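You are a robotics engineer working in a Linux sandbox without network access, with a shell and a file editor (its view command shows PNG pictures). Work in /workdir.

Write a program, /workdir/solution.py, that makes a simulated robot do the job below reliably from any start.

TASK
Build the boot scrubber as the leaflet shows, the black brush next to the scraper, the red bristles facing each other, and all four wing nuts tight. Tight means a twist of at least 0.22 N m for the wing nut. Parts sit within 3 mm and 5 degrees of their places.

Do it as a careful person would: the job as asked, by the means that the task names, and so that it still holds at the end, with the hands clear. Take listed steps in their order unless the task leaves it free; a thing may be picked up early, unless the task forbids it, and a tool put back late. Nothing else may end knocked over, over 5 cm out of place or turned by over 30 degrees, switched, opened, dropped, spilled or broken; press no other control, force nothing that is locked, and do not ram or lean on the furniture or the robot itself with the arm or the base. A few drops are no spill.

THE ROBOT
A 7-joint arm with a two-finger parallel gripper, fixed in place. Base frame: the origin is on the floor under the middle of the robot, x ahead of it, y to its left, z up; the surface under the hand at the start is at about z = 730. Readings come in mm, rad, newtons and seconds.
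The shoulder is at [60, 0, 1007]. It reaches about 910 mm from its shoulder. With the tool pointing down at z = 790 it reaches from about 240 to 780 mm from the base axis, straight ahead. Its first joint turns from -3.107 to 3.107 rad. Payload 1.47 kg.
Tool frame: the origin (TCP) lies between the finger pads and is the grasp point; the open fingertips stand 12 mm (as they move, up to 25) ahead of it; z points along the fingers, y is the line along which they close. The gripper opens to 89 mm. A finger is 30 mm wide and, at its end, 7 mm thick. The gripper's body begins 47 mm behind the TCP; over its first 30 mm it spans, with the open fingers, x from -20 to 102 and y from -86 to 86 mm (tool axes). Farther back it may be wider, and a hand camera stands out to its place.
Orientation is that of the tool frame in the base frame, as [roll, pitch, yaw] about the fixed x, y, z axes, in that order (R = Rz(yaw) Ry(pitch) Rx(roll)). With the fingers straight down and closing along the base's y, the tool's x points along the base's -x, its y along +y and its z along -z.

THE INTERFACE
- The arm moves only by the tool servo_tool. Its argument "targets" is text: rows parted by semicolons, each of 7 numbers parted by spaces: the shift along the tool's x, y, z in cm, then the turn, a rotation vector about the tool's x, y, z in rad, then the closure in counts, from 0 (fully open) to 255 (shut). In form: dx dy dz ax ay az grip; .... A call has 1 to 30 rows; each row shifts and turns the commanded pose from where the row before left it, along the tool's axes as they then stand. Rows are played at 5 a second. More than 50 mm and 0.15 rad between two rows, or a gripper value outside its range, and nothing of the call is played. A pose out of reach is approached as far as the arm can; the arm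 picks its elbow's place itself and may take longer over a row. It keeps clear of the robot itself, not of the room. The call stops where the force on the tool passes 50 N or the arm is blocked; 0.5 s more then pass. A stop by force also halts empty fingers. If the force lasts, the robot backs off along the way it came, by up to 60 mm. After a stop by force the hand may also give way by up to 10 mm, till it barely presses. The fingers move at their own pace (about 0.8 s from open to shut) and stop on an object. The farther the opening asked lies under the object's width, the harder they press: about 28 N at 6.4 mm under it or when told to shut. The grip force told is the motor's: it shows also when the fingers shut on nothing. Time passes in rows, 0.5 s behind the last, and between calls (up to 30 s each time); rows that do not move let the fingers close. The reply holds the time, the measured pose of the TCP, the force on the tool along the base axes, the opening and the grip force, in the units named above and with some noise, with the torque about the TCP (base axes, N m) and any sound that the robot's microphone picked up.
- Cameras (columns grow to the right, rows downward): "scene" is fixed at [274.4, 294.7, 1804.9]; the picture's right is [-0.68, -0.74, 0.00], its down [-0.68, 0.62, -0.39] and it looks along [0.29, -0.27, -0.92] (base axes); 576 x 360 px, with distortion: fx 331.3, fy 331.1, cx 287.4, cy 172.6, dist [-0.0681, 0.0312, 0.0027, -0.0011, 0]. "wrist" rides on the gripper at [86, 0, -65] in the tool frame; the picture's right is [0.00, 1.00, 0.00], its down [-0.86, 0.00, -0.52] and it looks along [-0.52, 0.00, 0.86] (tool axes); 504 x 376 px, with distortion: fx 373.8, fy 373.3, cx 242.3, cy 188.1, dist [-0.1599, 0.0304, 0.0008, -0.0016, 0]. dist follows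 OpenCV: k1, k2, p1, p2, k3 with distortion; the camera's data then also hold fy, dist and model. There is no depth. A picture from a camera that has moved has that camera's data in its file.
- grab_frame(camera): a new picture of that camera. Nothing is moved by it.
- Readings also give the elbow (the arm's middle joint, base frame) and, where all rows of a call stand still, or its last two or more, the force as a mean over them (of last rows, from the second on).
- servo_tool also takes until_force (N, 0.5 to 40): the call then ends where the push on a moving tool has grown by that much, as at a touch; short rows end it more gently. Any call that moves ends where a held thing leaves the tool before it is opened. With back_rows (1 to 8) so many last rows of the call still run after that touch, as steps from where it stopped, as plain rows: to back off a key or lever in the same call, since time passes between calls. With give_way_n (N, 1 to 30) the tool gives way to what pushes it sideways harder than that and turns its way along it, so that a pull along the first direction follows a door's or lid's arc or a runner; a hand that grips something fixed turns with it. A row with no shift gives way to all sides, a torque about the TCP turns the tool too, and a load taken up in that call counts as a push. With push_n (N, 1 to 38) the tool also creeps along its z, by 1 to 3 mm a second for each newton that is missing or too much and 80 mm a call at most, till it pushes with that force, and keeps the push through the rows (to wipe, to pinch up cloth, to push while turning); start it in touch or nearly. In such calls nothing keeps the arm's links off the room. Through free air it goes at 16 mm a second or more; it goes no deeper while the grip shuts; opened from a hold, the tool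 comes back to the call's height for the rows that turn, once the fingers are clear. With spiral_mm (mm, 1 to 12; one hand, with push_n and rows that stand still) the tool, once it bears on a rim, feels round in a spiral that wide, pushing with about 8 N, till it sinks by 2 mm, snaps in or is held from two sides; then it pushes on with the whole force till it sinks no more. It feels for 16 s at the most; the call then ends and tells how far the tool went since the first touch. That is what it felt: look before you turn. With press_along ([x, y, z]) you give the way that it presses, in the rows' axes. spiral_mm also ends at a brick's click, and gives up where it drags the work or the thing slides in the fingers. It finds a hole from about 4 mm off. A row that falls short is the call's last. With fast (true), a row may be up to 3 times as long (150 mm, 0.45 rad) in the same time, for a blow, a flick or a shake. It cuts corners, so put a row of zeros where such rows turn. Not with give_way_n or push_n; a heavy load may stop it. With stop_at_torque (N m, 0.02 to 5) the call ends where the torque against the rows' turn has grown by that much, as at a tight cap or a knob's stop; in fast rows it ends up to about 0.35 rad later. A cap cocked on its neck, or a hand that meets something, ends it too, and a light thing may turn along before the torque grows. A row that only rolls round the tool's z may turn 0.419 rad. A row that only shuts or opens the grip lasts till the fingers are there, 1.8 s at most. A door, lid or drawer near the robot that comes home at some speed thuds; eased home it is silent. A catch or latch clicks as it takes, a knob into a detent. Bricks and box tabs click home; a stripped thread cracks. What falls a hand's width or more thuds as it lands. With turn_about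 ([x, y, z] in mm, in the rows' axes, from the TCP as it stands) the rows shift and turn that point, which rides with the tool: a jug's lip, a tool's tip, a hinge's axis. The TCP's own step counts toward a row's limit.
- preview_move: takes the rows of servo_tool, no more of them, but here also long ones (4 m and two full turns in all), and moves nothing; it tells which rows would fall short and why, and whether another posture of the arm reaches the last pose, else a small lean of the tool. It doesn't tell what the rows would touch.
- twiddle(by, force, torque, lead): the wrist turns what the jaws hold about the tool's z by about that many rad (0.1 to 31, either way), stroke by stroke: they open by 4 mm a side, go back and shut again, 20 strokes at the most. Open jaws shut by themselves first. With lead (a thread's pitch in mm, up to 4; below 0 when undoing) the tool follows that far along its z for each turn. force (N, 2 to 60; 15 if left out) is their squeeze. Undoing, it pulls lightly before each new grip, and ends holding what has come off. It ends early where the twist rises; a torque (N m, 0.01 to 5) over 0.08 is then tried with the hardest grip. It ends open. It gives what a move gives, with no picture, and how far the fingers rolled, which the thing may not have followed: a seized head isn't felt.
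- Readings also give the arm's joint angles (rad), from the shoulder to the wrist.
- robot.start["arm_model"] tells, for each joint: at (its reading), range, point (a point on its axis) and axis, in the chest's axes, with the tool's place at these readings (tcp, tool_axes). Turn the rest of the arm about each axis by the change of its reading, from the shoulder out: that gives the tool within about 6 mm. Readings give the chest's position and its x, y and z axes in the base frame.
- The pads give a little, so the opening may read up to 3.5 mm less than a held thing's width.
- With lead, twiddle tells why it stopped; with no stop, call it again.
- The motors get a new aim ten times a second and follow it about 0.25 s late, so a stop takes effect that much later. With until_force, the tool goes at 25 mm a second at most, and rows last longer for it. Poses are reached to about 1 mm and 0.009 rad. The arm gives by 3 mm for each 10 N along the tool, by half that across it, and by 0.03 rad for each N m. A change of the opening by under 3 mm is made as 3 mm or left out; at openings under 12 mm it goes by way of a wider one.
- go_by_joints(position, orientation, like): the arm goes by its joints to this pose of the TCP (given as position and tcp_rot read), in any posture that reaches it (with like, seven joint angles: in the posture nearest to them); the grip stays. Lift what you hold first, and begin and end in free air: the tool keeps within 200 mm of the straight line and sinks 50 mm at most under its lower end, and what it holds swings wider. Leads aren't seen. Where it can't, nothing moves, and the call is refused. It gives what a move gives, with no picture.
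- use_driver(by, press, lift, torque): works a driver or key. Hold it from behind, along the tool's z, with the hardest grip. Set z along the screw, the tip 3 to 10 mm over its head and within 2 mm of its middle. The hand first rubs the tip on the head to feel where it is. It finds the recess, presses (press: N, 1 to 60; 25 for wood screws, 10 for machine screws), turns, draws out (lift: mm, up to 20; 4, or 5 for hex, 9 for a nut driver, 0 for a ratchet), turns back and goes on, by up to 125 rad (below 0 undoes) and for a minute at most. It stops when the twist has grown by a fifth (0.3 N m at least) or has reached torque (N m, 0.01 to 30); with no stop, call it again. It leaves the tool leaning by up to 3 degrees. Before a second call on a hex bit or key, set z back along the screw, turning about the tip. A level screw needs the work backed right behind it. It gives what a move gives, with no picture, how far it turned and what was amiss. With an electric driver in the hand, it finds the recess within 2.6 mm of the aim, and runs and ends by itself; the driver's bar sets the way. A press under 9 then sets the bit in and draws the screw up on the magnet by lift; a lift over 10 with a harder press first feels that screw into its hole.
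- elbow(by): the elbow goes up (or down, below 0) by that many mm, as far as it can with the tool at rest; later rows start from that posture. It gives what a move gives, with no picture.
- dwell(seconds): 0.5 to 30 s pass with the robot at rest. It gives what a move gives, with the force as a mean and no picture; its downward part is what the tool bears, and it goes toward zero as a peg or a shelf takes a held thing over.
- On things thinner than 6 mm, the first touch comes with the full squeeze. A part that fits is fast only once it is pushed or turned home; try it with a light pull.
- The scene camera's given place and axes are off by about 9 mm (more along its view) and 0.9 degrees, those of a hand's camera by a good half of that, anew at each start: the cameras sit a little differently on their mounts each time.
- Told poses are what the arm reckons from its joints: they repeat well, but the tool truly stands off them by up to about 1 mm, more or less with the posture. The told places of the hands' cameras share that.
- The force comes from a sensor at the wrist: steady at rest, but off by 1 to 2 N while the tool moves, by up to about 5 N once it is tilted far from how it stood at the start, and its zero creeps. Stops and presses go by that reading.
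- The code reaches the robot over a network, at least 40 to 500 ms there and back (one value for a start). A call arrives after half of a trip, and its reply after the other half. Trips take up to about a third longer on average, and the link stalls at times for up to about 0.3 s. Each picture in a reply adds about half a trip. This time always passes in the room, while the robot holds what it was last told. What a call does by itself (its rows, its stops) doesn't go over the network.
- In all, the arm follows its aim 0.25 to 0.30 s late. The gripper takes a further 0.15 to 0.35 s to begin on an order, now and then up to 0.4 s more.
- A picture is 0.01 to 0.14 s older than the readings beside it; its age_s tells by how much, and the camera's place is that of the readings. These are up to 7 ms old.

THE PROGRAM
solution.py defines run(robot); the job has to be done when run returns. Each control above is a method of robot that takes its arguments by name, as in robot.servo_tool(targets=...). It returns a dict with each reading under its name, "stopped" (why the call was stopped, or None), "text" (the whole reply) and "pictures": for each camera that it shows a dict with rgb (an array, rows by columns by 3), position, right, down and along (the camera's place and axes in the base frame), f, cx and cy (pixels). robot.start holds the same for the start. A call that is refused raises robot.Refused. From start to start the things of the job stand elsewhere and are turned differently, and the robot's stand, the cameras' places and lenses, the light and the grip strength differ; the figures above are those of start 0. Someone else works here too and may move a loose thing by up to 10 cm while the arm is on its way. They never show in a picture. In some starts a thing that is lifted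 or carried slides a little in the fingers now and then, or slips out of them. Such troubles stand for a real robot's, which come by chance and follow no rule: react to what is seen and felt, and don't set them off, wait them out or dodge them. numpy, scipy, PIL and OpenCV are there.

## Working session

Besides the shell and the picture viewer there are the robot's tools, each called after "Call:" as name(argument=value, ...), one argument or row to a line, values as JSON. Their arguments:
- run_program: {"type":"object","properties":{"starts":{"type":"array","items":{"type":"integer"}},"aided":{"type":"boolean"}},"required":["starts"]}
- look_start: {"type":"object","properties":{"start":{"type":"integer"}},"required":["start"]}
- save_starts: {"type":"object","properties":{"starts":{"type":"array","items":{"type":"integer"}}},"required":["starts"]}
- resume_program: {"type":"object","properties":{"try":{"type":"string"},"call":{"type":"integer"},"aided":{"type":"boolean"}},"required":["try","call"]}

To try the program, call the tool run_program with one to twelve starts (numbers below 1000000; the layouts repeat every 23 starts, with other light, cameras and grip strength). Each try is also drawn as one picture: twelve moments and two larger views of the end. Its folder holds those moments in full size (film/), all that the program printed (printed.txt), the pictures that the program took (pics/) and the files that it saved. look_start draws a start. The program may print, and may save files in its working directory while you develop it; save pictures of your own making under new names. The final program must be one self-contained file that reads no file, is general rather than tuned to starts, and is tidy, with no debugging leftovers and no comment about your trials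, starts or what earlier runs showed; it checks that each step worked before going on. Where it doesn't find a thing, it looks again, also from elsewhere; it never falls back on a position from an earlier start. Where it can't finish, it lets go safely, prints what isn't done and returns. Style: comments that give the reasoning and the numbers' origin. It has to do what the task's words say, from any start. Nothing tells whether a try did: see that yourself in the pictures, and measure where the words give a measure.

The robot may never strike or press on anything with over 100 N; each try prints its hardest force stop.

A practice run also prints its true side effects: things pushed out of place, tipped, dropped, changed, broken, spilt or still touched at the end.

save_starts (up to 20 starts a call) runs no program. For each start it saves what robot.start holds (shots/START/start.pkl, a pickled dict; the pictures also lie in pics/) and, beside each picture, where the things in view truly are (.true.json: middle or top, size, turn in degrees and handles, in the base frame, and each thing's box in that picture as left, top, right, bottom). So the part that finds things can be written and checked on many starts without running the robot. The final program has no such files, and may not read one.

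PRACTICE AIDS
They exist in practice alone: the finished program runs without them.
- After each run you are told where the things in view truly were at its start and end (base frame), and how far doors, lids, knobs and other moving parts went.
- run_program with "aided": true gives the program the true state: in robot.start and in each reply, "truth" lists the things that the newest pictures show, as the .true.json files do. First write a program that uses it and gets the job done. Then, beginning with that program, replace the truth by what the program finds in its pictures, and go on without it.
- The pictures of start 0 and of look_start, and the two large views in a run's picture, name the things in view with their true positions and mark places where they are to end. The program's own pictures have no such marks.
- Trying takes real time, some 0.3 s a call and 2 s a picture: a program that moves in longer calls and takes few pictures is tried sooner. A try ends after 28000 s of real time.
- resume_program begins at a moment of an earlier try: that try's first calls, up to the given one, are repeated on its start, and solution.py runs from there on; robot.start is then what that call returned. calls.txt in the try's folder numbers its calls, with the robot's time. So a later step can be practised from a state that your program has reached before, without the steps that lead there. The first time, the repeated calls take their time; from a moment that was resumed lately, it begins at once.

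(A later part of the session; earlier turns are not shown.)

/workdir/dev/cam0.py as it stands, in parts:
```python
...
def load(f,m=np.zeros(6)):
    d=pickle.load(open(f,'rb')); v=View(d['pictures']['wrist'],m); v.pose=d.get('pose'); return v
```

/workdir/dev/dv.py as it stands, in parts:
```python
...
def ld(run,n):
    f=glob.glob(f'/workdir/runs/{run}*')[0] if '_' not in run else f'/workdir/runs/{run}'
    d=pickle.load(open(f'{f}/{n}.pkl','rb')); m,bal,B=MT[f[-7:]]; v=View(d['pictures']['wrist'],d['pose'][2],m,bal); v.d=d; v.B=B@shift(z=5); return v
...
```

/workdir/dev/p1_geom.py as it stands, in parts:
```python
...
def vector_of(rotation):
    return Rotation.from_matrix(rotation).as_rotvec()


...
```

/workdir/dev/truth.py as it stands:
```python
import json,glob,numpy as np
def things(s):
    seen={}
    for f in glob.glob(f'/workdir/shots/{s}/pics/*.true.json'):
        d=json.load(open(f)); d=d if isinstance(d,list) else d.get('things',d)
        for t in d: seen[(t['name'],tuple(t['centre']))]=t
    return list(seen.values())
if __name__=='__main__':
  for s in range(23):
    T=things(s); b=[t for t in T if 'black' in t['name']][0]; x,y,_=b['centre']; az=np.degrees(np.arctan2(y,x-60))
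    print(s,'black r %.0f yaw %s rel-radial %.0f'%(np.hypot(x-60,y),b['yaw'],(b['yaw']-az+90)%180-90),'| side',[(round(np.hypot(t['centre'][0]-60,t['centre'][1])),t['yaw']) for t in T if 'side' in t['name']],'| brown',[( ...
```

View /workdir/start0/pics/000_scene.png

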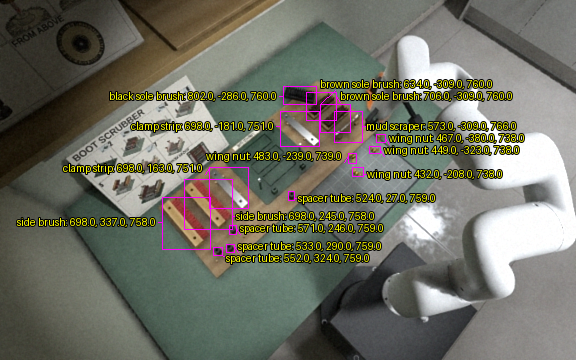

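```bash
cd /workdir; ls runs runs/010_start0 runs/006_start20 runs/008_start8; cat runs/010_start0/log.txt | cut -c1-330 | tail -45; python3 - <<'E'
import pickle
d=pickle.load(open('shots/0/start.pkl','rb')); print(d['text']); print(d.keys()); print(d['arm_model'])
E
cd dev; python3 truth.py
```

```text
runs:
002_start1
004_start0
005_start0
006_start20
007_start20
008_start1
008_start15
008_start3
008_start5
008_start7
008_start8
009_start0
010_start0

runs/006_start20:
b0.pkl
calls.txt
film
film.png
n0.pkl
n1.pkl
n2.pkl
n3.pkl
n4.pkl
n5.pkl
n6.pkl
n70.pkl
n71.pkl
n72.pkl
n8.pkl
pics
printed.txt
solution.py

runs/008_start8:
c0.pkl
c1.pkl
c2.pkl
c3.pkl
calls.txt
film
film.png
o0.pkl
o1.pkl
o2.pkl
o3.pkl
o4.pkl
o5.pkl
o6.pkl
pics
printed.txt
solution.py

runs/010_start0:
b0.pkl
b1.pkl
b2.pkl
b3.pkl
b4.pkl
b5.pkl
b6.pkl
calls.txt
film
film.png
log.txt
p0.pkl
p1.pkl
p2.pkl
p3.pkl
p4.pkl
p5.pkl
pics
printed.txt
q00.pkl
q01.pkl
q02.pkl
q03.pkl
q04.pkl
q05.pkl
q06.pkl
q07.pkl
q08.pkl
q09.pkl
q10.pkl
q11.pkl
q12.pkl
q13.pkl
q14.pkl
q15.pkl
q16.pkl
q17.pkl
r0.pkl
r1.pkl
r2.pkl
r3.pkl
r4.pkl
r5.pkl
r6.pkl
s0.pkl
s1.pkl
s2.pkl
s3.pkl
s4.pkl
s5.pkl
s6.pkl
solution.py
t0.pkl
t1.pkl
t2.pkl
t3.pkl
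t4.pkl
t5.pkl
0 1 [2.5 0.2 0.5] [688.2 -97.3 895.1] [np.float64(-0.026), np.float64(0.672), np.float64(0.014), np.float64(1.491), np.float64(-0.009), np.float64(0.977), np.float64(1.559)]
0 1 [2.4 0.1 0.4] [688.2 -97.3 895.2] [np.float64(-0.026), np.float64(0.672), np.float64(0.014), np.float64(1.491), np.float64(-0.009), np.float64(0.977), np.float64(1.559)]
pre p [ 634.4 -307.   789.4] f [ 0.1 -0.1 -0.4] t [0.02, 0.02, 0.0] w 58.1 0.2 41.5 None []
down p [ 634.4 -309.4  770.9] f [ 0.2 -0.2 -0.2] t [0.03, 0.02, 0.0] w 58.1 0.0 43.7 None []
grip p [ 634.5 -309.4  771.3] f [ 0.3 -0.1  0.1] t [0.01, -0.02, 0.0] w 39.9 27.5 46.0 None ['mean force: [0.21, -0.16, -0.09]']
up p [ 634.1 -309.9  890.1] f [ 0.2  0.  -0.7] t [0.0, 0.04, -0.01] w 39.9 27.9 48.6 None []
hover p [685.8  -9.5 789.8] f [ 0.4 -0.1 -0.6] t [0.0, 0.04, -0.01] w 39.9 28.2 55.0 None []
at 0 0 p [685.2  -9.5 788.6] f [ 0.2 -0.1 -0.9] t [0.01, 0.03, 0.0] w 39.9 28.0 57.7 None []
ins p [685.3  -9.5 781.1] f [-0.4  0.  -0.1] t [0.01, -0.01, 0.0] w 39.9 27.9 60.9 stopped in row 10: the force on the tool changed by as much as was asked; the commanded pose now lies on the row's line, as far along as the tool got ["stopped in row 10: the force on the tool changed by as much as was asked; the commanded pose no
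at 1 0 p [686.4 -10.3 789.3] f [ 0.2 -0.1 -0.9] t [0.02, 0.04, 0.0] w 39.9 27.7 63.2 None []
ins p [687.2 -10.1 787.4] f [ 0.  -0.2  0. ] t [0.02, 0.01, 0.0] w 39.9 27.9 65.5 stopped in row 6: the force on the tool changed by as much as was asked; the commanded pose now lies on the row's line, as far along as the tool got ["stopped in row 6: the force on the tool changed by as much as was asked; the commanded pose now l
at -1 0 p [685.   -9.4 789.5] f [ 0.3  0.  -1. ] t [0.0, 0.04, -0.01] w 39.9 27.9 67.8 None []
ins p [685.2  -9.6 781.3] f [ 0.  -0.1  0.1] t [0.02, 0.03, -0.01] w 39.9 27.9 71.2 stopped in row 10: the force on the tool changed by as much as was asked; the commanded pose now lies on the row's line, as far along as the tool got ["stopped in row 10: the force on the tool changed by as much as was asked; the commanded pose n
at 0 1 p [686.5  -8.6 790. ] f [ 0.4 -0.1 -0.7] t [0.03, 0.06, -0.01] w 39.9 28.1 73.7 None []
ins p [685.5  -8.8 785.8] f [-0.5  0.  -0.6] t [0.01, 0.03, 0.01] w 39.9 27.9 75.9 stopped in row 6: the force on the tool changed by as much as was asked; the commanded pose now lies on the row's line, as far along as the tool got ["stopped in row 6: the force on the tool changed by as much as was asked; the commanded pose now 
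at 0 -1 p [686.3 -10.9 789.7] f [ 0.2  0.  -1.2] t [0.01, 0.04, -0.01] w 39.9 28.0 78.3 None []
ins p [686.5 -11.4 787.7] f [-0.1  0.2  0. ] t [-0.04, 0.02, -0.02] w 39.9 27.7 80.1 stopped in row 4: the force on the tool changed by as much as was asked; the commanded pose now lies on the row's line, as far along as the tool got ["stopped in row 4: the force on the tool changed by as much as was asked; the commanded pose no
at 2 0 p [688.   -9.4 789.3] f [ 0.1  0.  -1.2] t [0.01, 0.03, -0.01] w 39.9 28.2 82.5 None []
ins p [688.6  -9.5 787.4] f [0.  0.2 0.2] t [0.01, 0.02, -0.01] w 39.9 28.0 84.8 stopped in row 6: the force on the tool changed by as much as was asked; the commanded pose now lies on the row's line, as far along as the tool got ["stopped in row 6: the force on the tool changed by as much as was asked; the commanded pose now li
rim p [687.6  -8.2 787.4] f [ 0.  -0.1  0. ] t [0.05, 0.03, 0.01] w 39.9 27.7 89.2 stopped in row 5: the force on the tool changed by as much as was asked; the commanded pose now lies on the row's line, as far along as the tool got ["stopped in row 5: the force on the tool changed by as much as was asked; the commanded pose now 
spiral p [684.7  -8.7 781.3] f [ 0.2 -0.3  0.2] t [0.01, 0.01, 0.0] w 39.9 27.7 94.8 stopped in row 2: it sank and bears again, or is held from two sides; the commanded pose is now the measured one ['mean force: [-0.71, -0.5, 5.86]', 'the tool went since the first touch: [-3.9, -0.6, -6.0]', 'stopped in row 2: it sank and bears 
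open p [684.7  -8.7 781.3] f [ 0.1 -0.2 -0.3] t [0.03, 0.02, 0.0] w 47.2 0.0 97.1 None ['mean force: [0.07, -0.06, -0.14]']
grip p [ 572.7 -308.   791.3] f [ 0.5  0.  -0.1] t [0.0, 0.06, 0.04] w 4.0 26.0 110.2 None ['mean force: [0.36, 0.14, -0.09]']
at 0 0 p [575.5 -10.6 830. ] f [ 0.4 -0.1 -2. ] t [0.02, 0.06, -0.01] w 4.0 26.0 121.2 None []
ins p [575.7  -9.6 826.7] f [ 0.1  0.7 -1.8] t [0.0, 0.05, -0.02] w 4.0 25.6 123.6 stopped in row 7: the force on the tool changed by as much as was asked; the commanded pose now lies on the row's line, as far along as the tool got ["stopped in row 7: the force on the tool changed by as much as was asked; the commanded pose now 
at 1 0 p [576.6 -10.3 830.8] f [ 0.2 -0.1 -2.4] t [0.02, 0.03, -0.01] w 4.0 25.8 126.0 None []
ins p [576.9 -10.3 828.5] f [ 0.   0.1 -1.8] t [0.0, 0.03, 0.0] w 4.0 25.8 128.3 stopped in row 7: the force on the tool changed by as much as was asked; the commanded pose now lies on the row's line, as far along as the tool got ["stopped in row 7: the force on the tool changed by as much as was asked; the commanded pose now li
at -1 0 p [574.6  -9.7 832. ] f [ 0.4  0.1 -2.1] t [-0.01, 0.06, -0.01] w 4.0 26.0 130.7 None []
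ins p [574.5  -9.  825.9] f [ 0.3  0.6 -2.1] t [0.01, 0.03, 0.0] w 4.0 25.4 133.6 stopped in row 9: the force on the tool changed by as much as was asked; the commanded pose now lies on the row's line, as far along as the tool got ["stopped in row 9: the force on the tool changed by as much as was asked; the commanded pose now l
at 0 1 p [575.8  -9.1 830.9] f [ 0.  -0.1 -2.1] t [0.02, 0.0, -0.01] w 4.0 25.4 136.2 None []
ins p [575.4  -8.5 824.9] f [ 0.  -0.1 -2.1] t [0.08, 0.02, -0.01] w 4.0 25.9 138.8 stopped in row 8: the force on the tool changed by as much as was asked; the commanded pose now lies on the row's line, as far along as the tool got ["stopped in row 8: the force on the tool changed by as much as was asked; the commanded pose now
at 0 -1 p [575.9 -11.4 831.3] f [ 0.1 -0.2 -2.1] t [0.02, 0.02, -0.01] w 4.0 26.2 141.3 None []
ins p [576.4 -11.3 828.2] f [ 0.2  0.  -2.2] t [0.0, 0.04, -0.01] w 4.0 26.2 143.7 stopped in row 7: the force on the tool changed by as much as was asked; the commanded pose now lies on the row's line, as far along as the tool got ["stopped in row 7: the force on the tool changed by as much as was asked; the commanded pose now 
rim p [577.2  -8.3 828.3] f [ 0.2  0.  -2.2] t [0.0, 0.03, -0.01] w 4.0 25.2 148.2 stopped in row 4: the force on the tool changed by as much as was asked; the commanded pose now lies on the row's line, as far along as the tool got ["stopped in row 4: the force on the tool changed by as much as was asked; the commanded pose now 
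spiral p [574.8  -8.2 798.2] f [ 0.3 -0.1 -2.1] t [0.02, 0.05, -0.01] w 4.0 26.5 157.0 stopped in row 2: it sank and bears again, or is held from two sides; the commanded pose is now the measured one ['mean force: [-0.19, -0.13, 3.71]', 'the tool went since the first touch: [-4.0, 0.2, -30.2]', 'stopped in row 2: it sank and bea
open p [575.   -8.2 798.2] f [ 0.1 -0.3 -0.2] t [0.04, 0.02, 0.0] w 20.1 0.0 159.3 None ['mean force: [0.02, -0.13, -0.48]']
grip p [524.1  27.2 781.6] f [ 0.1  0.  -0.1] t [-0.01, 0.02, -0.01] w 20.1 28.1 170.7 None ['mean force: [0.09, 0.0, -0.16]']
ins p [617.7  82.3 870.2] f [-0.1  0.1 -0.4] t [0.0, 0.01, -0.01] w 20.1 27.7 181.0 None []
ins p [617.5  82.3 859. ] f [ 0.2 -0.1 -0.4] t [0.02, 0.04, 0.0] w 20.1 27.5 182.8 stopped in row 4: the force on the tool changed by as much as was asked; the commanded pose now lies on the row's line, as far along as the tool got ["stopped in row 4: the force on the tool changed by as much as was asked; the commanded pose now 
grip p [697.8 245.9 776.7] f [-0.3 -0.5  0.9] t [-0.02, 0.06, 0.01] w 57.1 27.7 196.6 None ['mean force: [0.16, 0.0, -0.24]']
ins p [686.1  69.1 866.4] f [ 0.2 -0.2 -1.8] t [0.03, 0.03, -0.01] w 56.8 27.8 208.6 None []
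ins p [685.9  69.5 854.6] f [-0.4 -0.2 -0.3] t [0.02, -0.01, 0.0] w 56.8 27.5 210.6 stopped in row 5: the force on the tool changed by as much as was asked; the commanded pose now lies on the row's line, as far along as the tool got ["stopped in row 5: the force on the tool changed by as much as was asked; the commanded pose now
grip p [697.3 163.2 772.2] f [ 0.4 -0.1  0.2] t [-0.03, 0.09, 0.01] w 28.1 27.7 223.4 None ['mean force: [0.41, 0.0, 0.09]']
ins p [685.4  81.6 857.2] f [-0.2 -0.1 -1.4] t [0.02, -0.02, 0.0] w 28.1 27.8 235.4 None []
ins p [684.8  81.7 845.1] f [ 0.5  0.1 -1.5] t [-0.02, 0.06, 0.0] w 28.1 28.1 238.3 None []
clock: 0.0
position: [461.2, -269.0, 1001.0]
tcp_rot: [3.141, 0.0, -3.14]
wrist_force: [0.0, 0.0, 0.0]
wrist_torque: [0.0, 0.0, 0.0]
grip_width: 88.8
gripper_force: 0.0
joint angles: [-0.564, 0.024, -0.026, 1.915, 0.0, 1.203, 2.548]
elbow: [110.2, -33.0, 1299.0]
chest position: [-0.1, 0.1, 1007.0]
chest axes: [[1.0, 0.0, 0.0], [0.0, 1.0, 0.0], [0.0, 0.0, 1.0]]
dict_keys(['stopped', 'text', 'clock', 'position', 'tcp_rot', 'wrist_force', 'wrist_torque', 'grip_width', 'gripper_force', 'joint angles', 'elbow', 'chest position', 'chest axes', 'pictures', 'arm_model'])
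{'at': [-0.56409, 0.02461, -0.02653, 1.9141, -0.00052, 1.20306, 2.5487], 'range': [[-3.05433, 3.05433], [-2.02458, 2.05949], [-3.05433, 3.05433], [-0.05236, 3.15905], [-3.05433, 3.05433], [-1.65806, 3.10669], [-3.05433, 3.05433]], 'point': [[60.0, 0.0, 0.0], [60.0, 0.0, 0.0], [66.1, -3.9, 292.9], [109.7, -33.1, 291.6], [398.3, -226.6, 240.7], [398.3, -226.6, 240.7], [461.3, -269.0, 143.7]], 'axis': [[0.0, 0.0, 1.0], [0.5346, 0.8451, 0.0], [0.0208, -0.0132, 0.9997], [0.5568, 0.8306, -0.0007], [0.7749, -0.5197, -0.3597], [0.5567, 0.8307, -0.0011], [-0.0008, -0.0009, -1.0]], 'slides': [False, False, False, False, False, False, False], 'tcp': [461.2, -269.1, -6.1], 'tool_axes': [[-1.0, -0.0026, 0.0008], [-0.0026, 1.0, -0.0008], [-0.0008, -0.0009, -1.0]]}
0 black r 795 yaw 32.0 rel-radial 53 | side [(722, -90.0), (683, -90.0)] | brown [(716, -90.0), (652, -90.0)] | tubes lying 0 | nut tilt [90, 86, 90, 90]
1 black r 803 yaw -90.0 rel-radial -63 | side [(700, -90.0), (697, -90.0)] | brown [(739, -90.0), (677, -90.0)] | tubes lying 2 | nut tilt [90, 90, 90, 90]
2 black r 763 yaw -90.0 rel-radial -70 | side [(746, -90.0), (703, -90.0)] | brown [(696, -90.0), (630, -90.0)] | tubes lying 3 | nut tilt [90, 90, 90, 90]
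3 black r 826 yaw -90.0 rel-radial -60 | side [(681, -90.0), (654, -90.0)] | brown [(765, -90.0), (705, -90.0)] | tubes lying 1 | nut tilt [90, 90, 90, 0]
4 black r 826 yaw -90.0 rel-radial -60 | side [(681, -90.0), (654, -90.0)] | brown [(762, 96.0), (705, -90.0)] | tubes lying 2 | nut tilt [90, 90, 71, 90]
5 black r 804 yaw -118.0 rel-radial 87 | side [(700, -90.0), (667, -90.0)] | brown [(739, -90.0), (677, -90.0)] | tubes lying 0 | nut tilt [90, 119, 90, 90]
6 black r 819 yaw -87.0 rel-radial -58 | side [(700, -90.0), (667, -90.0)] | brown [(739, -90.0), (677, -90.0)] | tubes lying 1 | nut tilt [90, 90, 90, 0]
7 black r 793 yaw 134.0 rel-radial -29 | side [(747, -90.0), (703, -90.0)] | brown [(696, -90.0), (630, -90.0)] | tubes lying 1 | nut tilt [90, 90, 90, 90]
8 black r 793 yaw -93.0 rel-radial -80 | side [(803, -90.0), (719, -101.0)] | brown [(665, -90.0), (596, -90.0)] | tubes lying 2 | nut tilt [90, 90, 155, 90]
9 black r 816 yaw 53.0 rel-radial 78 | side [(722, -90.0), (684, -90.0)] | brown [(716, -90.0), (652, -90.0)] | tubes lying 1 | nut tilt [90, 90, 90, 0]
10 black r 809 yaw 64.0 rel-radial 90 | side [(725, 90.0), (667, -90.0)] | brown [(739, -90.0), (677, -90.0)] | tubes lying 0 | nut tilt [90, 90, 90, 90]
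11 black r 782 yaw -90.0 rel-radial -67 | side [(722, -90.0), (684, -90.0)] | brown [(716, -90.0), (652, -90.0)] | tubes lying 1 | nut tilt [90, 90, 90, 90]
12 black r 827 yaw -89.0 rel-radial -64 | side [(719, -97.0), (667, -90.0)] | brown [(739, -90.0), (677, -90.0)] | tubes lying 1 | nut tilt [90, 90, 0, 88]
13 black r 786 yaw -85.0 rel-radial -59 | side [(700, -90.0), (667, -90.0)] | brown [(739, -90.0), (677, -90.0)] | tubes lying 2 | nut tilt [90, 90, 90, 90]
14 black r 763 yaw -90.0 rel-radial -70 | side [(747, -90.0), (703, -90.0)] | brown [(696, -90.0), (630, -90.0)] | tubes lying 1 | nut tilt [90, 90, 90, 90]
15 black r 817 yaw -2.0 rel-radial 23 | side [(724, 68.0), (667, -90.0)] | brown [(739, -90.0), (677, -90.0)] | tubes lying 0 | nut tilt [90, 90, 90, 88]
16 black r 799 yaw 118.0 rel-radial -37 | side [(700, -90.0), (667, -90.0)] | brown [(739, -90.0), (677, -90.0)] | tubes lying 0 | nut tilt [79, 90, 90, 90]
17 black r 802 yaw -60.0 rel-radial -35 | side [(664, -84.0), (667, -90.0)] | brown [(739, -90.0), (677, -90.0)] | tubes lying 1 | nut tilt [90, 90, 90, 84]
18 black r 803 yaw -90.0 rel-radial -63 | side [(717, 108.0), (667, -90.0)] | brown [(739, -90.0), (654, 98.0)] | tubes lying 0 | nut tilt [90, 90, 0, 90]
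19 black r 803 yaw -90.0 rel-radial -63 | side [(700, -90.0), (667, -90.0)] | brown [(739, -90.0), (677, -90.0)] | tubes lying 2 | nut tilt [90, 90, 90, 90]
20 black r 782 yaw -90.0 rel-radial -67 | side [(722, -90.0), (684, -90.0)] | brown [(716, -90.0), (652, -90.0)] | tubes lying 1 | nut tilt [90, 0, 90, 90]
21 black r 782 yaw -90.0 rel-radial -67 | side [(722, -90.0), (684, -90.0)] | brown [(716, -90.0), (652, -90.0)] | tubes lying 0 | nut tilt [90, 90, 90, 90]
22 black r 798 yaw 93.0 rel-radial -63 | side [(700, -90.0), (667, -90.0)] | brown [(739, -90.0), (677, -90.0)] | tubes lying 1 | nut tilt [90, 90, 90, 90]
```

```bash
cd /workdir/dev; cat sh.py; cat fitnut.py | head -40; cat ../runs/006_start20/printed.txt | cut -c1-400 | tail -30; cat ../runs/007_start20/printed.txt | cut -c1-400 | tail -30; sed -n '/^def run/,$p' ../runs/005_start0/solution.py
```

```text
from dv import *
import sys
run=sys.argv[1]; nc=int(sys.argv[2])
sheet([(255*(ld(run,n).rgb.clip(0,255)/255)**.75).astype(np.uint8) for n in sys.argv[3:]],nc)
from dv import *
W=[(7,1),(13,5.2),(18.6,12),(19.5,17),(16.3,20.8),(11.5,19),(7,10.4)]
D=dict(r=8,h=10,t=3); 
for i,(x,z) in enumerate(W): D[f'x{i}']=x; D[f'z{i}']=z
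def shape(D): return [('brass',[CY(D['r'],(0,D['h']))]+[np.array([(s*D[f'x{i}'],y*D['t']/2,D[f'z{i}']) for i in range(len(W)) for y in(-1,1)]) for s in(-1,1)])]
def lying(x,y,yaw,roll): return shift(x,y,738)@turn(Z,yaw)@turn(X,90)@turn(Z,roll)@shift(z=-10.5)
def best(x,y,yaw,V):
    G=[Solid(c,1.5) for c in shape(D)[0][1]]; b=None
    for yw in np.arange(0,360,10):
      for roll in(-18,0,18):
       for dx in (-2,0,2):
        for dy in (-2,0,2):
          if min((yw-yaw)%180,(yaw-yw)%180)>10: continue
          T=lying(x+dx,y+dy,yw,roll); sc=0
          for v in V:
            _,P,N=outline(v,G,T); u=v.project(carry(T,P)); sc+=(v.sample(v.score['brass'],(u-3*N)[None])-v.sample(v.score['brass'],(u+3*N)[None])).mean()
          if b is None or sc>b[0]: b=(sc,T)
    return [b[1],V]
L=lambda *a:[ld('005',f'v{i}') for i in a]
items=[best(450,-324,27,L(20,21,23)+[ld('010','s0')]),best(484,-240,168,L(23,20)+[ld('010','s0')]),best(433,-209,16,L(23)+[ld('010','s0')])]
dimfit(items,shape,D,[k for k in D if k!='t'],reaches=(10,8,6,5,4,3,2,2))
sheet(show(items,shape,D,380),5)
[]
[{'centre': [518.0, -232.0, 751.0], 'yaw': -90.0, 'tilt': 0, 'foot_top_z': [741.0, 762.0]}]
down p [ 518.8 -231.2  770.6] f [0.2 0.  0.1] t [0.01, 0.02, 0.0] w 44.8 0.1 None []
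shut p [ 518.7 -231.1  770.7] f [0.2 0.  0.3] t [0.0, 0.02, 0.0] w 16.0 20.2 None ['mean force: [0.2, 0.04, 0.2]']
[{'centre': [518.0, -234.0, 882.0], 'yaw': -90.0, 'tilt': 0, 'foot_top_z': [871.0, 892.0]}]
[{'centre': [617.0, -103.0, 851.0], 'yaw': -90.0, 'tilt': 0, 'foot_top_z': [840.0, 861.0]}]
over p [ 617.  -102.4  869.5] f [0.  0.1 0. ] t [-0.02, 0.0, 0.0] w 16.0 19.8 None []
STOP stopped in row 9: the force on the tool changed by as much as was asked; the commanded pose now lies on the row's line, as far along as the tool got
touch p [ 617.2 -102.6  864.5] f [0.1 0.  0.5] t [-0.01, 0.03, 0.0] w 16.0 19.8 stopped in row 9: the force on the tool changed by as much as was asked; the commanded pose now lies on the row's line, as far along as the tool got ["stopped in row 9: the force on the tool changed by as much as was asked; the commanded pose now lies on the row's line, as far along as the tool got"]
[{'centre': [617.0, -103.0, 845.0], 'yaw': -90.0, 'tilt': 0, 'foot_top_z': [835.0, 856.0]}]
STOP stopped in row 5: it sank and bears again, or is held from two sides; the commanded pose is now the measured one
spiral p [ 617.3 -102.6  858. ] f [0.  0.1 1. ] t [-0.04, 0.0, 0.0] w 16.0 19.7 stopped in row 5: it sank and bears again, or is held from two sides; the commanded pose is now the measured one ['mean force: [-1.38, -0.21, 6.08]', 'the tool went since the first touch: [-0.3, 0.3, -5.9]', 'stopped in row 5: it sank and bears again, or is held from two sides; the commanded pose is now the measured on
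[{'centre': [617.0, -105.0, 840.0], 'yaw': -86.0, 'tilt': 28, 'foot_top_z': [821.0, 858.0]}]
turn p [ 617.1 -101.2  855.5] f [-2.1  2.   1.4] t [0.11, 0.1, 0.0] w 15.2 19.9 None []
[{'centre': [617.0, -101.0, 839.0], 'yaw': -128.0, 'tilt': 0, 'foot_top_z': [828.0, 849.0]}] -0.34
turn p [ 617.1 -101.   855.2] f [-3.6  3.4  4.6] t [-0.03, 0.04, 0.04] w 14.8 20.2 None []
[{'centre': [617.0, -101.0, 839.0], 'yaw': 176.0, 'tilt': 0, 'foot_top_z': [828.0, 849.0]}] 0.588
turn p [ 617.1 -100.9  855. ] f [-1.4  3.3  3.3] t [-0.01, 0.12, 0.04] w 14.8 20.1 None []
[{'centre': [617.0, -101.0, 838.0], 'yaw': 119.0, 'tilt': 0, 'foot_top_z': [828.0, 849.0]}] 1.524
open p [ 617.1 -101.   855. ] f [0.1 0.1 0.1] t [-0.02, 0.0, 0.01] w 55.1 0.2 None ['mean force: [0.3, 0.09, 0.17]']
[{'centre': [617.0, -101.0, 838.0], 'yaw': 118.0, 'tilt': 0, 'foot_top_z': [828.0, 849.0]}]
tw 99.7 1.208 p [ 616.8 -100.3  852.9] f [ 0.2  0.  -0.1] t [0.0, 0.02, 0.0] w 43.3 0.1 None ['mean force: [0.04, -0.07, 0.1]', 'fingers rolled: 12.008', 'strokes: 5']
[{'centre': [617.0, -101.0, 836.0], 'yaw': 151.0, 'tilt': 0, 'foot_top_z': [826.0, 847.0]}] 114.92209005355835
tw 157.8 0.682 p [ 616.4 -101.   851.1] f [0.  0.1 0. ] t [-0.02, -0.02, -0.01] w 43.3 0.1 None ['mean force: [0.13, 0.11, 0.05]', 'fingers rolled: 12.008', 'strokes: 6']
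[{'centre': [617.0, -101.0, 834.0], 'yaw': -177.0, 'tilt': 0, 'foot_top_z': [823.0, 844.0]}] 219.61870861053467
tw 225.4 2.159 p [617.2 -99.8 848.5] f [ 0.2 -0.1 -0.1] t [0.01, 0.02, -0.01] w 44.1 0.0 the twist at the wrist rose to the torque asked for ['mean force: [0.26, -0.05, -0.02]', 'fingers rolled: 10.996', 'strokes: 7', 'stopped: the twist at the wrist rose to the torque asked for']
[{'centre': [617.0, -101.0, 831.0], 'yaw': -113.0, 'tilt': 0, 'foot_top_z': [821.0, 842.0]}] 343.4386339187622
[0.3 0.  0. ] [-0.09  0.03  0.1 ] [0. 0. 0.]
[0.3 0.  0. ] [0.69 0.52 0.08] [-0.06  0.01 -2.  ]
[0.3 0.  0. ] [ 0.07 -0.13 -0.  ] [ 0.06 -0.01  2.  ]
[-0.3  0.   0. ] [0. 0. 0.] [0. 0. 0.]
[-0.3  0.   0. ] [ 0.03  0.1  -0.  ] [0. 0. 0.]
[-0.3  0.   0. ] [-1.01 -0.52 -0.07] [0. 0. 0.]
[0.  0.3 0. ] [0. 0. 0.] [0. 0. 0.]
[0.  0.3 0. ] [-0.2   1.01  0.21] [-0.06  0.01 -2.  ]
[0.  0.3 0. ] [ 0.1  -0.03 -0.  ] [ 0.06 -0.01  2.  ]
[ 0.  -0.5  0. ] [0. 0. 0.] [0. 0. 0.]
[ 0.  -0.5  0. ] [ 0.3  -1.04 -0.21] [0. 0. 0.]
[0.  0.  0.5] [0.03 0.31 1.2 ] [0. 0. 0.]
[ 0.   0.  -0.5] [-0.06 -0.09 -1.  ] [0. 0. 0.]
[10  0  0] [ 9.48  0.16 -0.28] [0. 0. 0.]
[-10   0   0] [-8.62 -0.11  0.56] [-2.    2.    0.01]
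[ 0 10  0] [-0.61 10.05  0.17] [ 2.   -2.   -0.01]
[  0 -10   0] [-0.36 -9.11 -0.02] [-2.06  0.01 -2.  ]
[0 0 0] [ 0.16 -0.16 -0.01] [ 2. -0.  0.]
361.7894620895386
def run(robot):
    a=Arm(robot)
    B=[685,-9,750]
    a.go([500,-100,1000],ori(0)); print(a.q)
    k=0
    for T,d,yaw,tilt in [(B,330,0,0),(B,330,0,25),(B,330,60,10),(B,330,130,-10),(B,330,-130,0),(B,330,-60,20),
                         ([630,-95,790],170,-90,0),([630,-95,790],170,0,0),([630,80,790],170,0,0),([630,80,790],170,90,0),([770,80,790],190,130,0),([770,-95,790],190,-130,0),
                         ([590,-9,750],230,0,10),([590,-9,750],230,-130,0),([590,-9,750],230,130,0),
                         ([620,-309,760],270,-100,10),([620,-309,760],250,140,0),([600,-309,760],250,0,0),([780,-290,760],270,140,0),([690,-181,750],250,90,20),
                         ([450,-323,738],150,0,0),([450,-323,738],150,-90,20),([450,-323,738],150,90,0),([460,-230,738],150,0,25),
                         ([550,280,760],200,0,0),([550,280,760],200,-120,0),([680,240,760],270,-90,10),([680,240,760],270,90,20)]:
        R=ori(yaw,tilt); p=np.array(T)-R@(CAM+d*LOOK)
        z=max(p[2],a.p[2],900)
        a.go([*a.p[:2],z]); a.go([*p[:2],z],R); a.go(p,R); a.snap('v%02d'%k); print(k,a.p,a.q); k+=1
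    a.go([*a.p[:2],900]); a.go([420,-100,900],ori(0))
    for g in (0,50,100,150,200,230,255):
        a.setgrip(g); a.snap('g%03d'%g); a.say(g)
    for g in (255,200,100,0):
        a.setgrip(g); a.go([400,-100,775]); a.go([400,-100,730],step=3,until_force=3); a.say('touch',g)
        a.play([[0,0,0,0,0,0,g]]*3); a.say('rest'); a.go([400,-100,775])
```

```bash
cd /workdir/dev; python3 sh.py 006 4 n0 n1 n2 n3 n4 n5 n6 n8; sed -n '/^def run/,$p' ../runs/008_start1/solution.py
```

```text
def run(robot):
    t0=time.time(); print('t0',t0)
    a=Arm(robot)
    T=robot.start['truth']
    y0=[t for t in T if 'scraper' in t['name']][0]['centre'][1]+300
    def look(T,d,yaw,tilt,name,g=None,how='fast'):
        R=ori(yaw,tilt); p=np.array(T)-R@(CAM+d*LOOK); c=a.rep['clock']; t1=time.time()
        if g is not None: a.grip=g
        if how=='joints':
            q,e=a.kin.ik(p,R,[np.arctan2(p[1],p[0]-60),.2,0,1.8,0,1,np.clip(np.arctan2(p[1],p[0]-60)-np.radians(yaw),-3,3)])
            a.take(robot.go_by_joints(position=list(map(float,p)),orientation=list(map(float,Rot.from_matrix(R).as_euler('xyz'))),like=list(map(float,q))))
        elif how=='fast': a.go(p,R,step=100,astep=.3,fast=True)
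        else: a.go(p,R)
        t2=time.time(); a.snap(name); print(name,how,'%.1f sim %.1f real %.1f pic'%(a.rep['clock']-c,t2-t1,time.time()-t2),a.p-p,1000*rv(R.T@a.R),a.q)
    look([630,0,740],340,0,31,'o0',how='joints')
    B=[673,y0,745]
    look(B,330,0,25,'c0',255)
    look(B,290,100,10,'c1',140)
    look(B,290,-110,10,'c2',0,'joints')
    look(B,300,-40,10,'c3',200)
    look([630,y0-300,740],340,0,31,'o1',255,'slow')
    look([480,y0-260,740],260,0,15,'o2',0)
    look([740,y0-300,750],290,-25,35,'o3',0)
    look([570,y0-300,770],210,0,10,'o4',0)
    look([630,y0+290,740],340,0,31,'o5',255)
    look([500,y0+250,740],260,0,15,'o6',0)
    print('t1',time.time(),time.time()-t0)Traceback (most recent call last):
  File "/workdir/dev/sh.py", line 4, in <module>
    sheet([(255*(ld(run,n).rgb.clip(0,255)/255)**.75).astype(np.uint8) for n in sys.argv[3:]],nc)
                 ~~^^^^^^^
  File "/workdir/dev/dv.py", line 8, in ld
    d=pickle.load(open(f'{f}/{n}.pkl','rb')); m,bal,B=MT[f[-7:]]; v=View(d['pictures']['wrist'],d['pose'][2],m,bal); v.d=d; v.B=B@shift(z=5); return v
                                                      ~~^^^^^^^^
KeyError: 'start20'
```

View /workdir/pics/t.png

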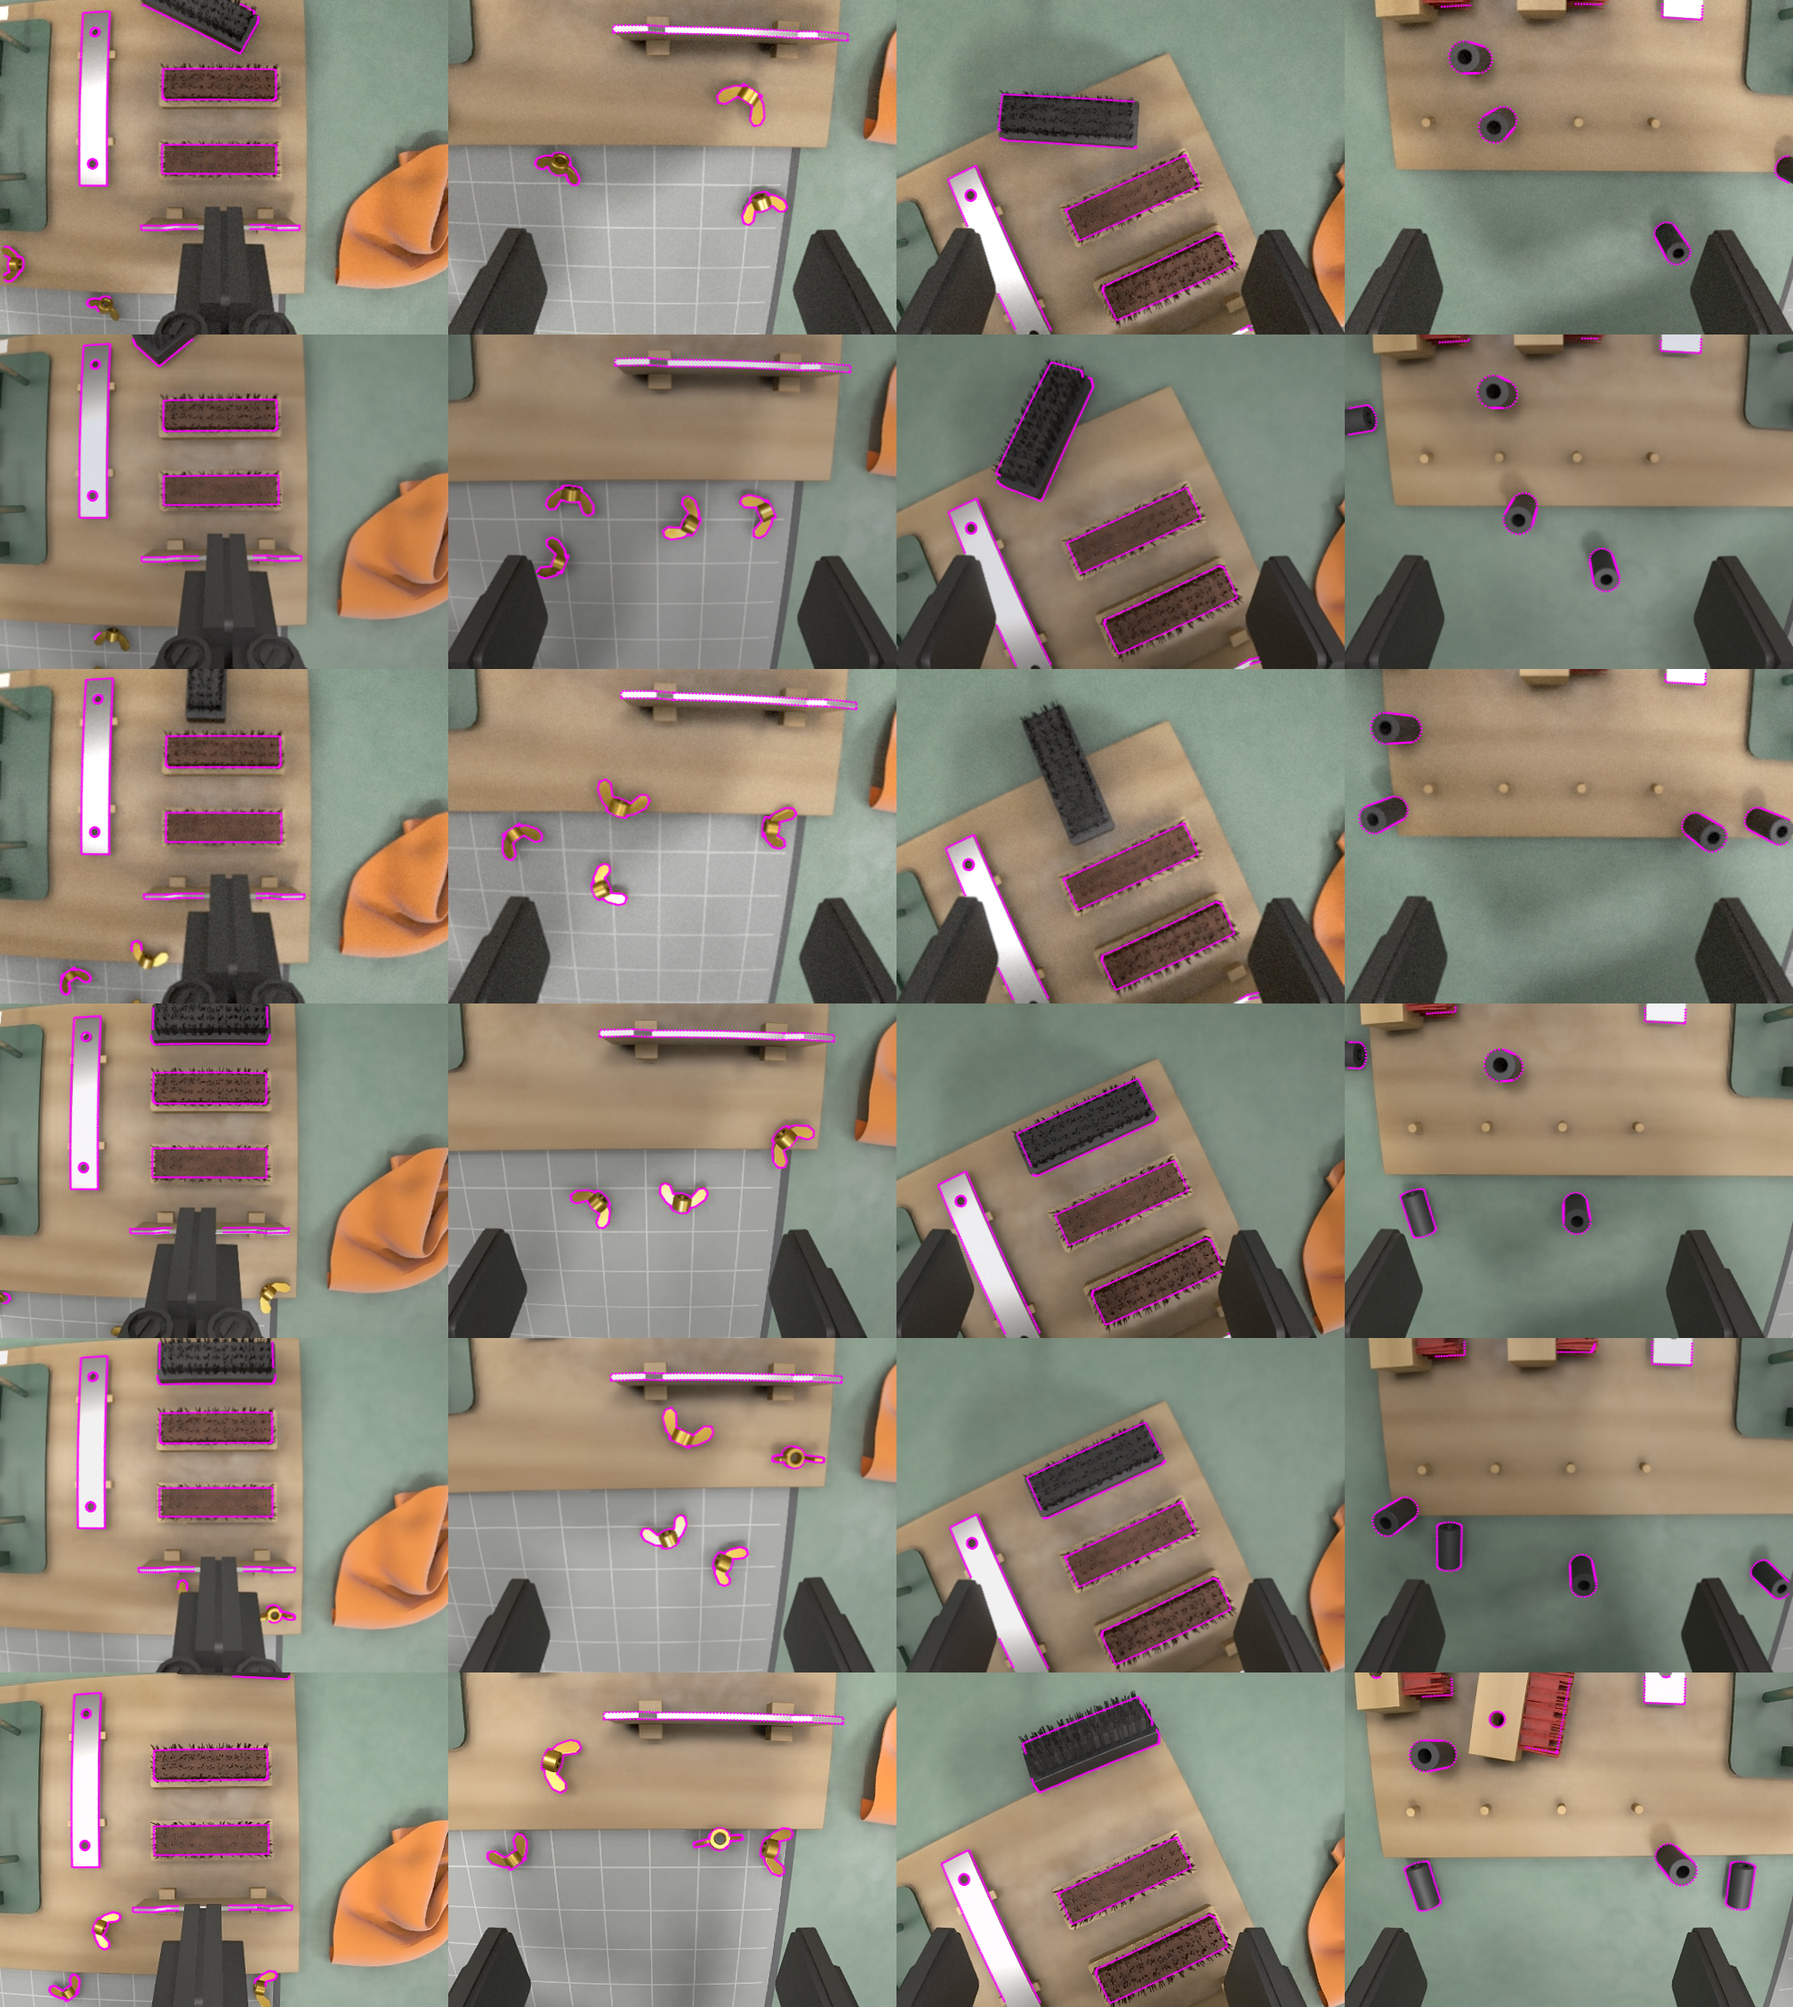

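```bash
cd /workdir/dev; cat > /tmp/b.py <<'E'
from dv import *
for run,names in [('005',[f'v{i:02d}' for i in range(28)])]+[(f'008_start{s}','o0 o1 o2 o3 o4 o5 o6 c0 c1 c2 c3'.split()) for s in (1,3,7,15)]:
    V=[ld(run,n) for n in names]
    dp=np.array([v.tool[:3,3]-v.d['pose'][0] for v in V]); dpt=np.array([v.tool[:3,:3].T@(v.tool[:3,3]-v.d['pose'][0]) for v in V])
    w=np.array([vector_of(v.tool[:3,:3]@v.d['pose'][1].T) for v in V])*1e3; t=np.array([vector_of(v.d['pose'][1].T@v.tool[:3,:3]) for v in V])*1e3
    print(run,'dp',dp.mean(0),dp.std(0),'tool',dpt.std(0),'| rot world',w.mean(0),w.std(0),'tool',t.mean(0),t.std(0))
E
python3 /tmp/b.py 2>&1 || PYTHONPATH=. python3 /tmp/b.py; cat ../runs/008_start1/printed.txt | cut -c1-200; cat ../runs/010_start0/calls.txt | head -8 | cut -c1-200
```

```text
Traceback (most recent call last):
  File "/tmp/b.py", line 1, in <module>
    from dv import *
ModuleNotFoundError: No module named 'dv'
t0 1798328025.7986326
o0 joints 3.4 sim 2.6 real 1.2 pic [-0.22  0.    0.5 ] [-1.59  3.95  0.  ] [-0.1  -0.11  0.1   2.35  0.02  0.36 -0.01]
c0 fast 1.4 sim 1.9 real 1.2 pic [ 0.63  0.2  -0.62] [ 2.75 -7.33  1.83] [-0.14  0.16  0.03  1.97  0.08  0.58 -0.16]
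c1 fast 2.0 sim 1.8 real 2.4 pic [-0.46 -1.36  0.38] [-5.3  -1.53 -1.65] [-0.26  0.54  0.2   1.4   0.07  1.25 -1.85]
c2 joints 5.1 sim 4.5 real 2.1 pic [ 0.11 -0.33  0.08] [-4.62 -1.53  0.13] [-0.04  0.54 -0.06  1.39 -0.14  1.26  1.87]
c3 fast 1.8 sim 1.4 real 1.3 pic [-0.39  0.66 -0.25] [-0.22  5.47 -2.1 ] [-0.23  0.51  0.18  1.47 -0.22  1.04  0.72]
o1 slow 2.2 sim 2.1 real 1.4 pic [0.98 1.1  0.3 ] [ 3.56 -0.05  1.71] [-0.96  0.31  0.32  1.8   0.39  0.66 -0.94]
o2 fast 1.2 sim 1.3 real 1.7 pic [-1.31 -0.4  -0.64] [-2.11  1.2   1.93] [-0.93  0.15  0.24  2.12  0.21  0.68 -0.84]
o3 fast 1.5 sim 1.0 real 1.1 pic [ 0.39 -0.07 -0.24] [-3.55 -5.85 -4.4 ] [-0.59  0.52  0.11  1.68 -0.05  0.34 -0.04]
o4 fast 1.5 sim 1.2 real 1.2 pic [-0.   -0.6  -1.15] [ 5.59  7.47 -0.02] [-0.85  0.51  0.25  1.65 -0.01  0.85 -0.64]
SHORT [590.02 231.   980.  ] [591.9 232.1 977.9] [-0.22  0.11  0.69  2.08 -0.6   0.56  0.91]
o5 fast 2.0 sim 1.6 real 1.4 pic [ 1.88  1.1  -2.1 ] [-10.54  -2.03  -3.44] [-0.22  0.11  0.69  2.08 -0.6   0.56  0.91]
o6 fast 1.6 sim 1.7 real 1.1 pic [-0.51 -0.7  -0.14] [10.07  2.21  1.92] [-0.27 -0.02  0.7   2.33 -0.15  0.59  0.55]
t1 1798328062.9820075 37.183375120162964
1 2.1 s go_by_joints
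2 3.3 s servo_tool
3 3.8 s grab_frame
4 5.2 s servo_tool
5 5.8 s grab_frame
6 7.2 s servo_tool
7 7.7 s grab_frame
8 9.1 s servo_toolTraceback (most recent call last):
  File "/tmp/b.py", line 1, in <module>
    from dv import *
  File "/workdir/dev/dv.py", line 2, in <module>
    for _f in sorted(glob.glob('/workdir/dev/p[1-9]_*.py')): exec(compile(open(_f).read(),_f,'exec'))
                                                             ~~~~^^^^^^^^^^^^^^^^^^^^^^^^^^^^^^^^^^^^
  File "/workdir/dev/p1_geom.py", line 4, in <module>
    import cv2
ModuleNotFoundError: No module named 'cv2'
```

```bash
cd /workdir/dev; cp /tmp/b.py t_.py; python3 t_.py; echo $PYTHONPATH
```

```text
005 dp [ 0.81 -0.78 -0.03] [0.37 0.35 0.42] tool [0.81 0.8  0.48] | rot world [ 1.36  1.09 -0.08] [1.62 1.66 0.84] tool [-0.32 -2.31  0.07] [1.33 1.12 0.8 ]
008_start1 dp [-1.21  0.68  0.14] [0.54 0.68 0.4 ] tool [0.99 0.92 0.51] | rot world [0.21 1.63 0.81] [1.09 1.26 1.37] tool [ 0.2  -1.69 -0.74] [1.41 1.12 1.14]
008_start3 dp [-0.8  -1.88 -0.02] [0.74 0.94 0.46] tool [1.22 1.31 0.31] | rot world [ 0.3   2.72 -0.83] [1.28 1.79 1.48] tool [-0.22 -3.22  0.76] [0.64 1.27 1.48]
008_start7 dp [ 0.51  1.27 -0.04] [0.54 0.91 0.25] tool [0.75 1.12 0.32] | rot world [ 1.01  0.29 -1.13] [2.14 1.05 2.43] tool [ 0.49 -1.11  1.31] [2.24 1.15 2.11]
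008_start15 dp [-1.    1.12 -0.03] [0.37 0.33 0.27] tool [0.85 0.8  0.31] | rot world [ 0.12  0.21 -2.58] [1.   1.8  1.51] tool [-0.68 -1.04  2.44] [1.12 1.49 1.49]
```

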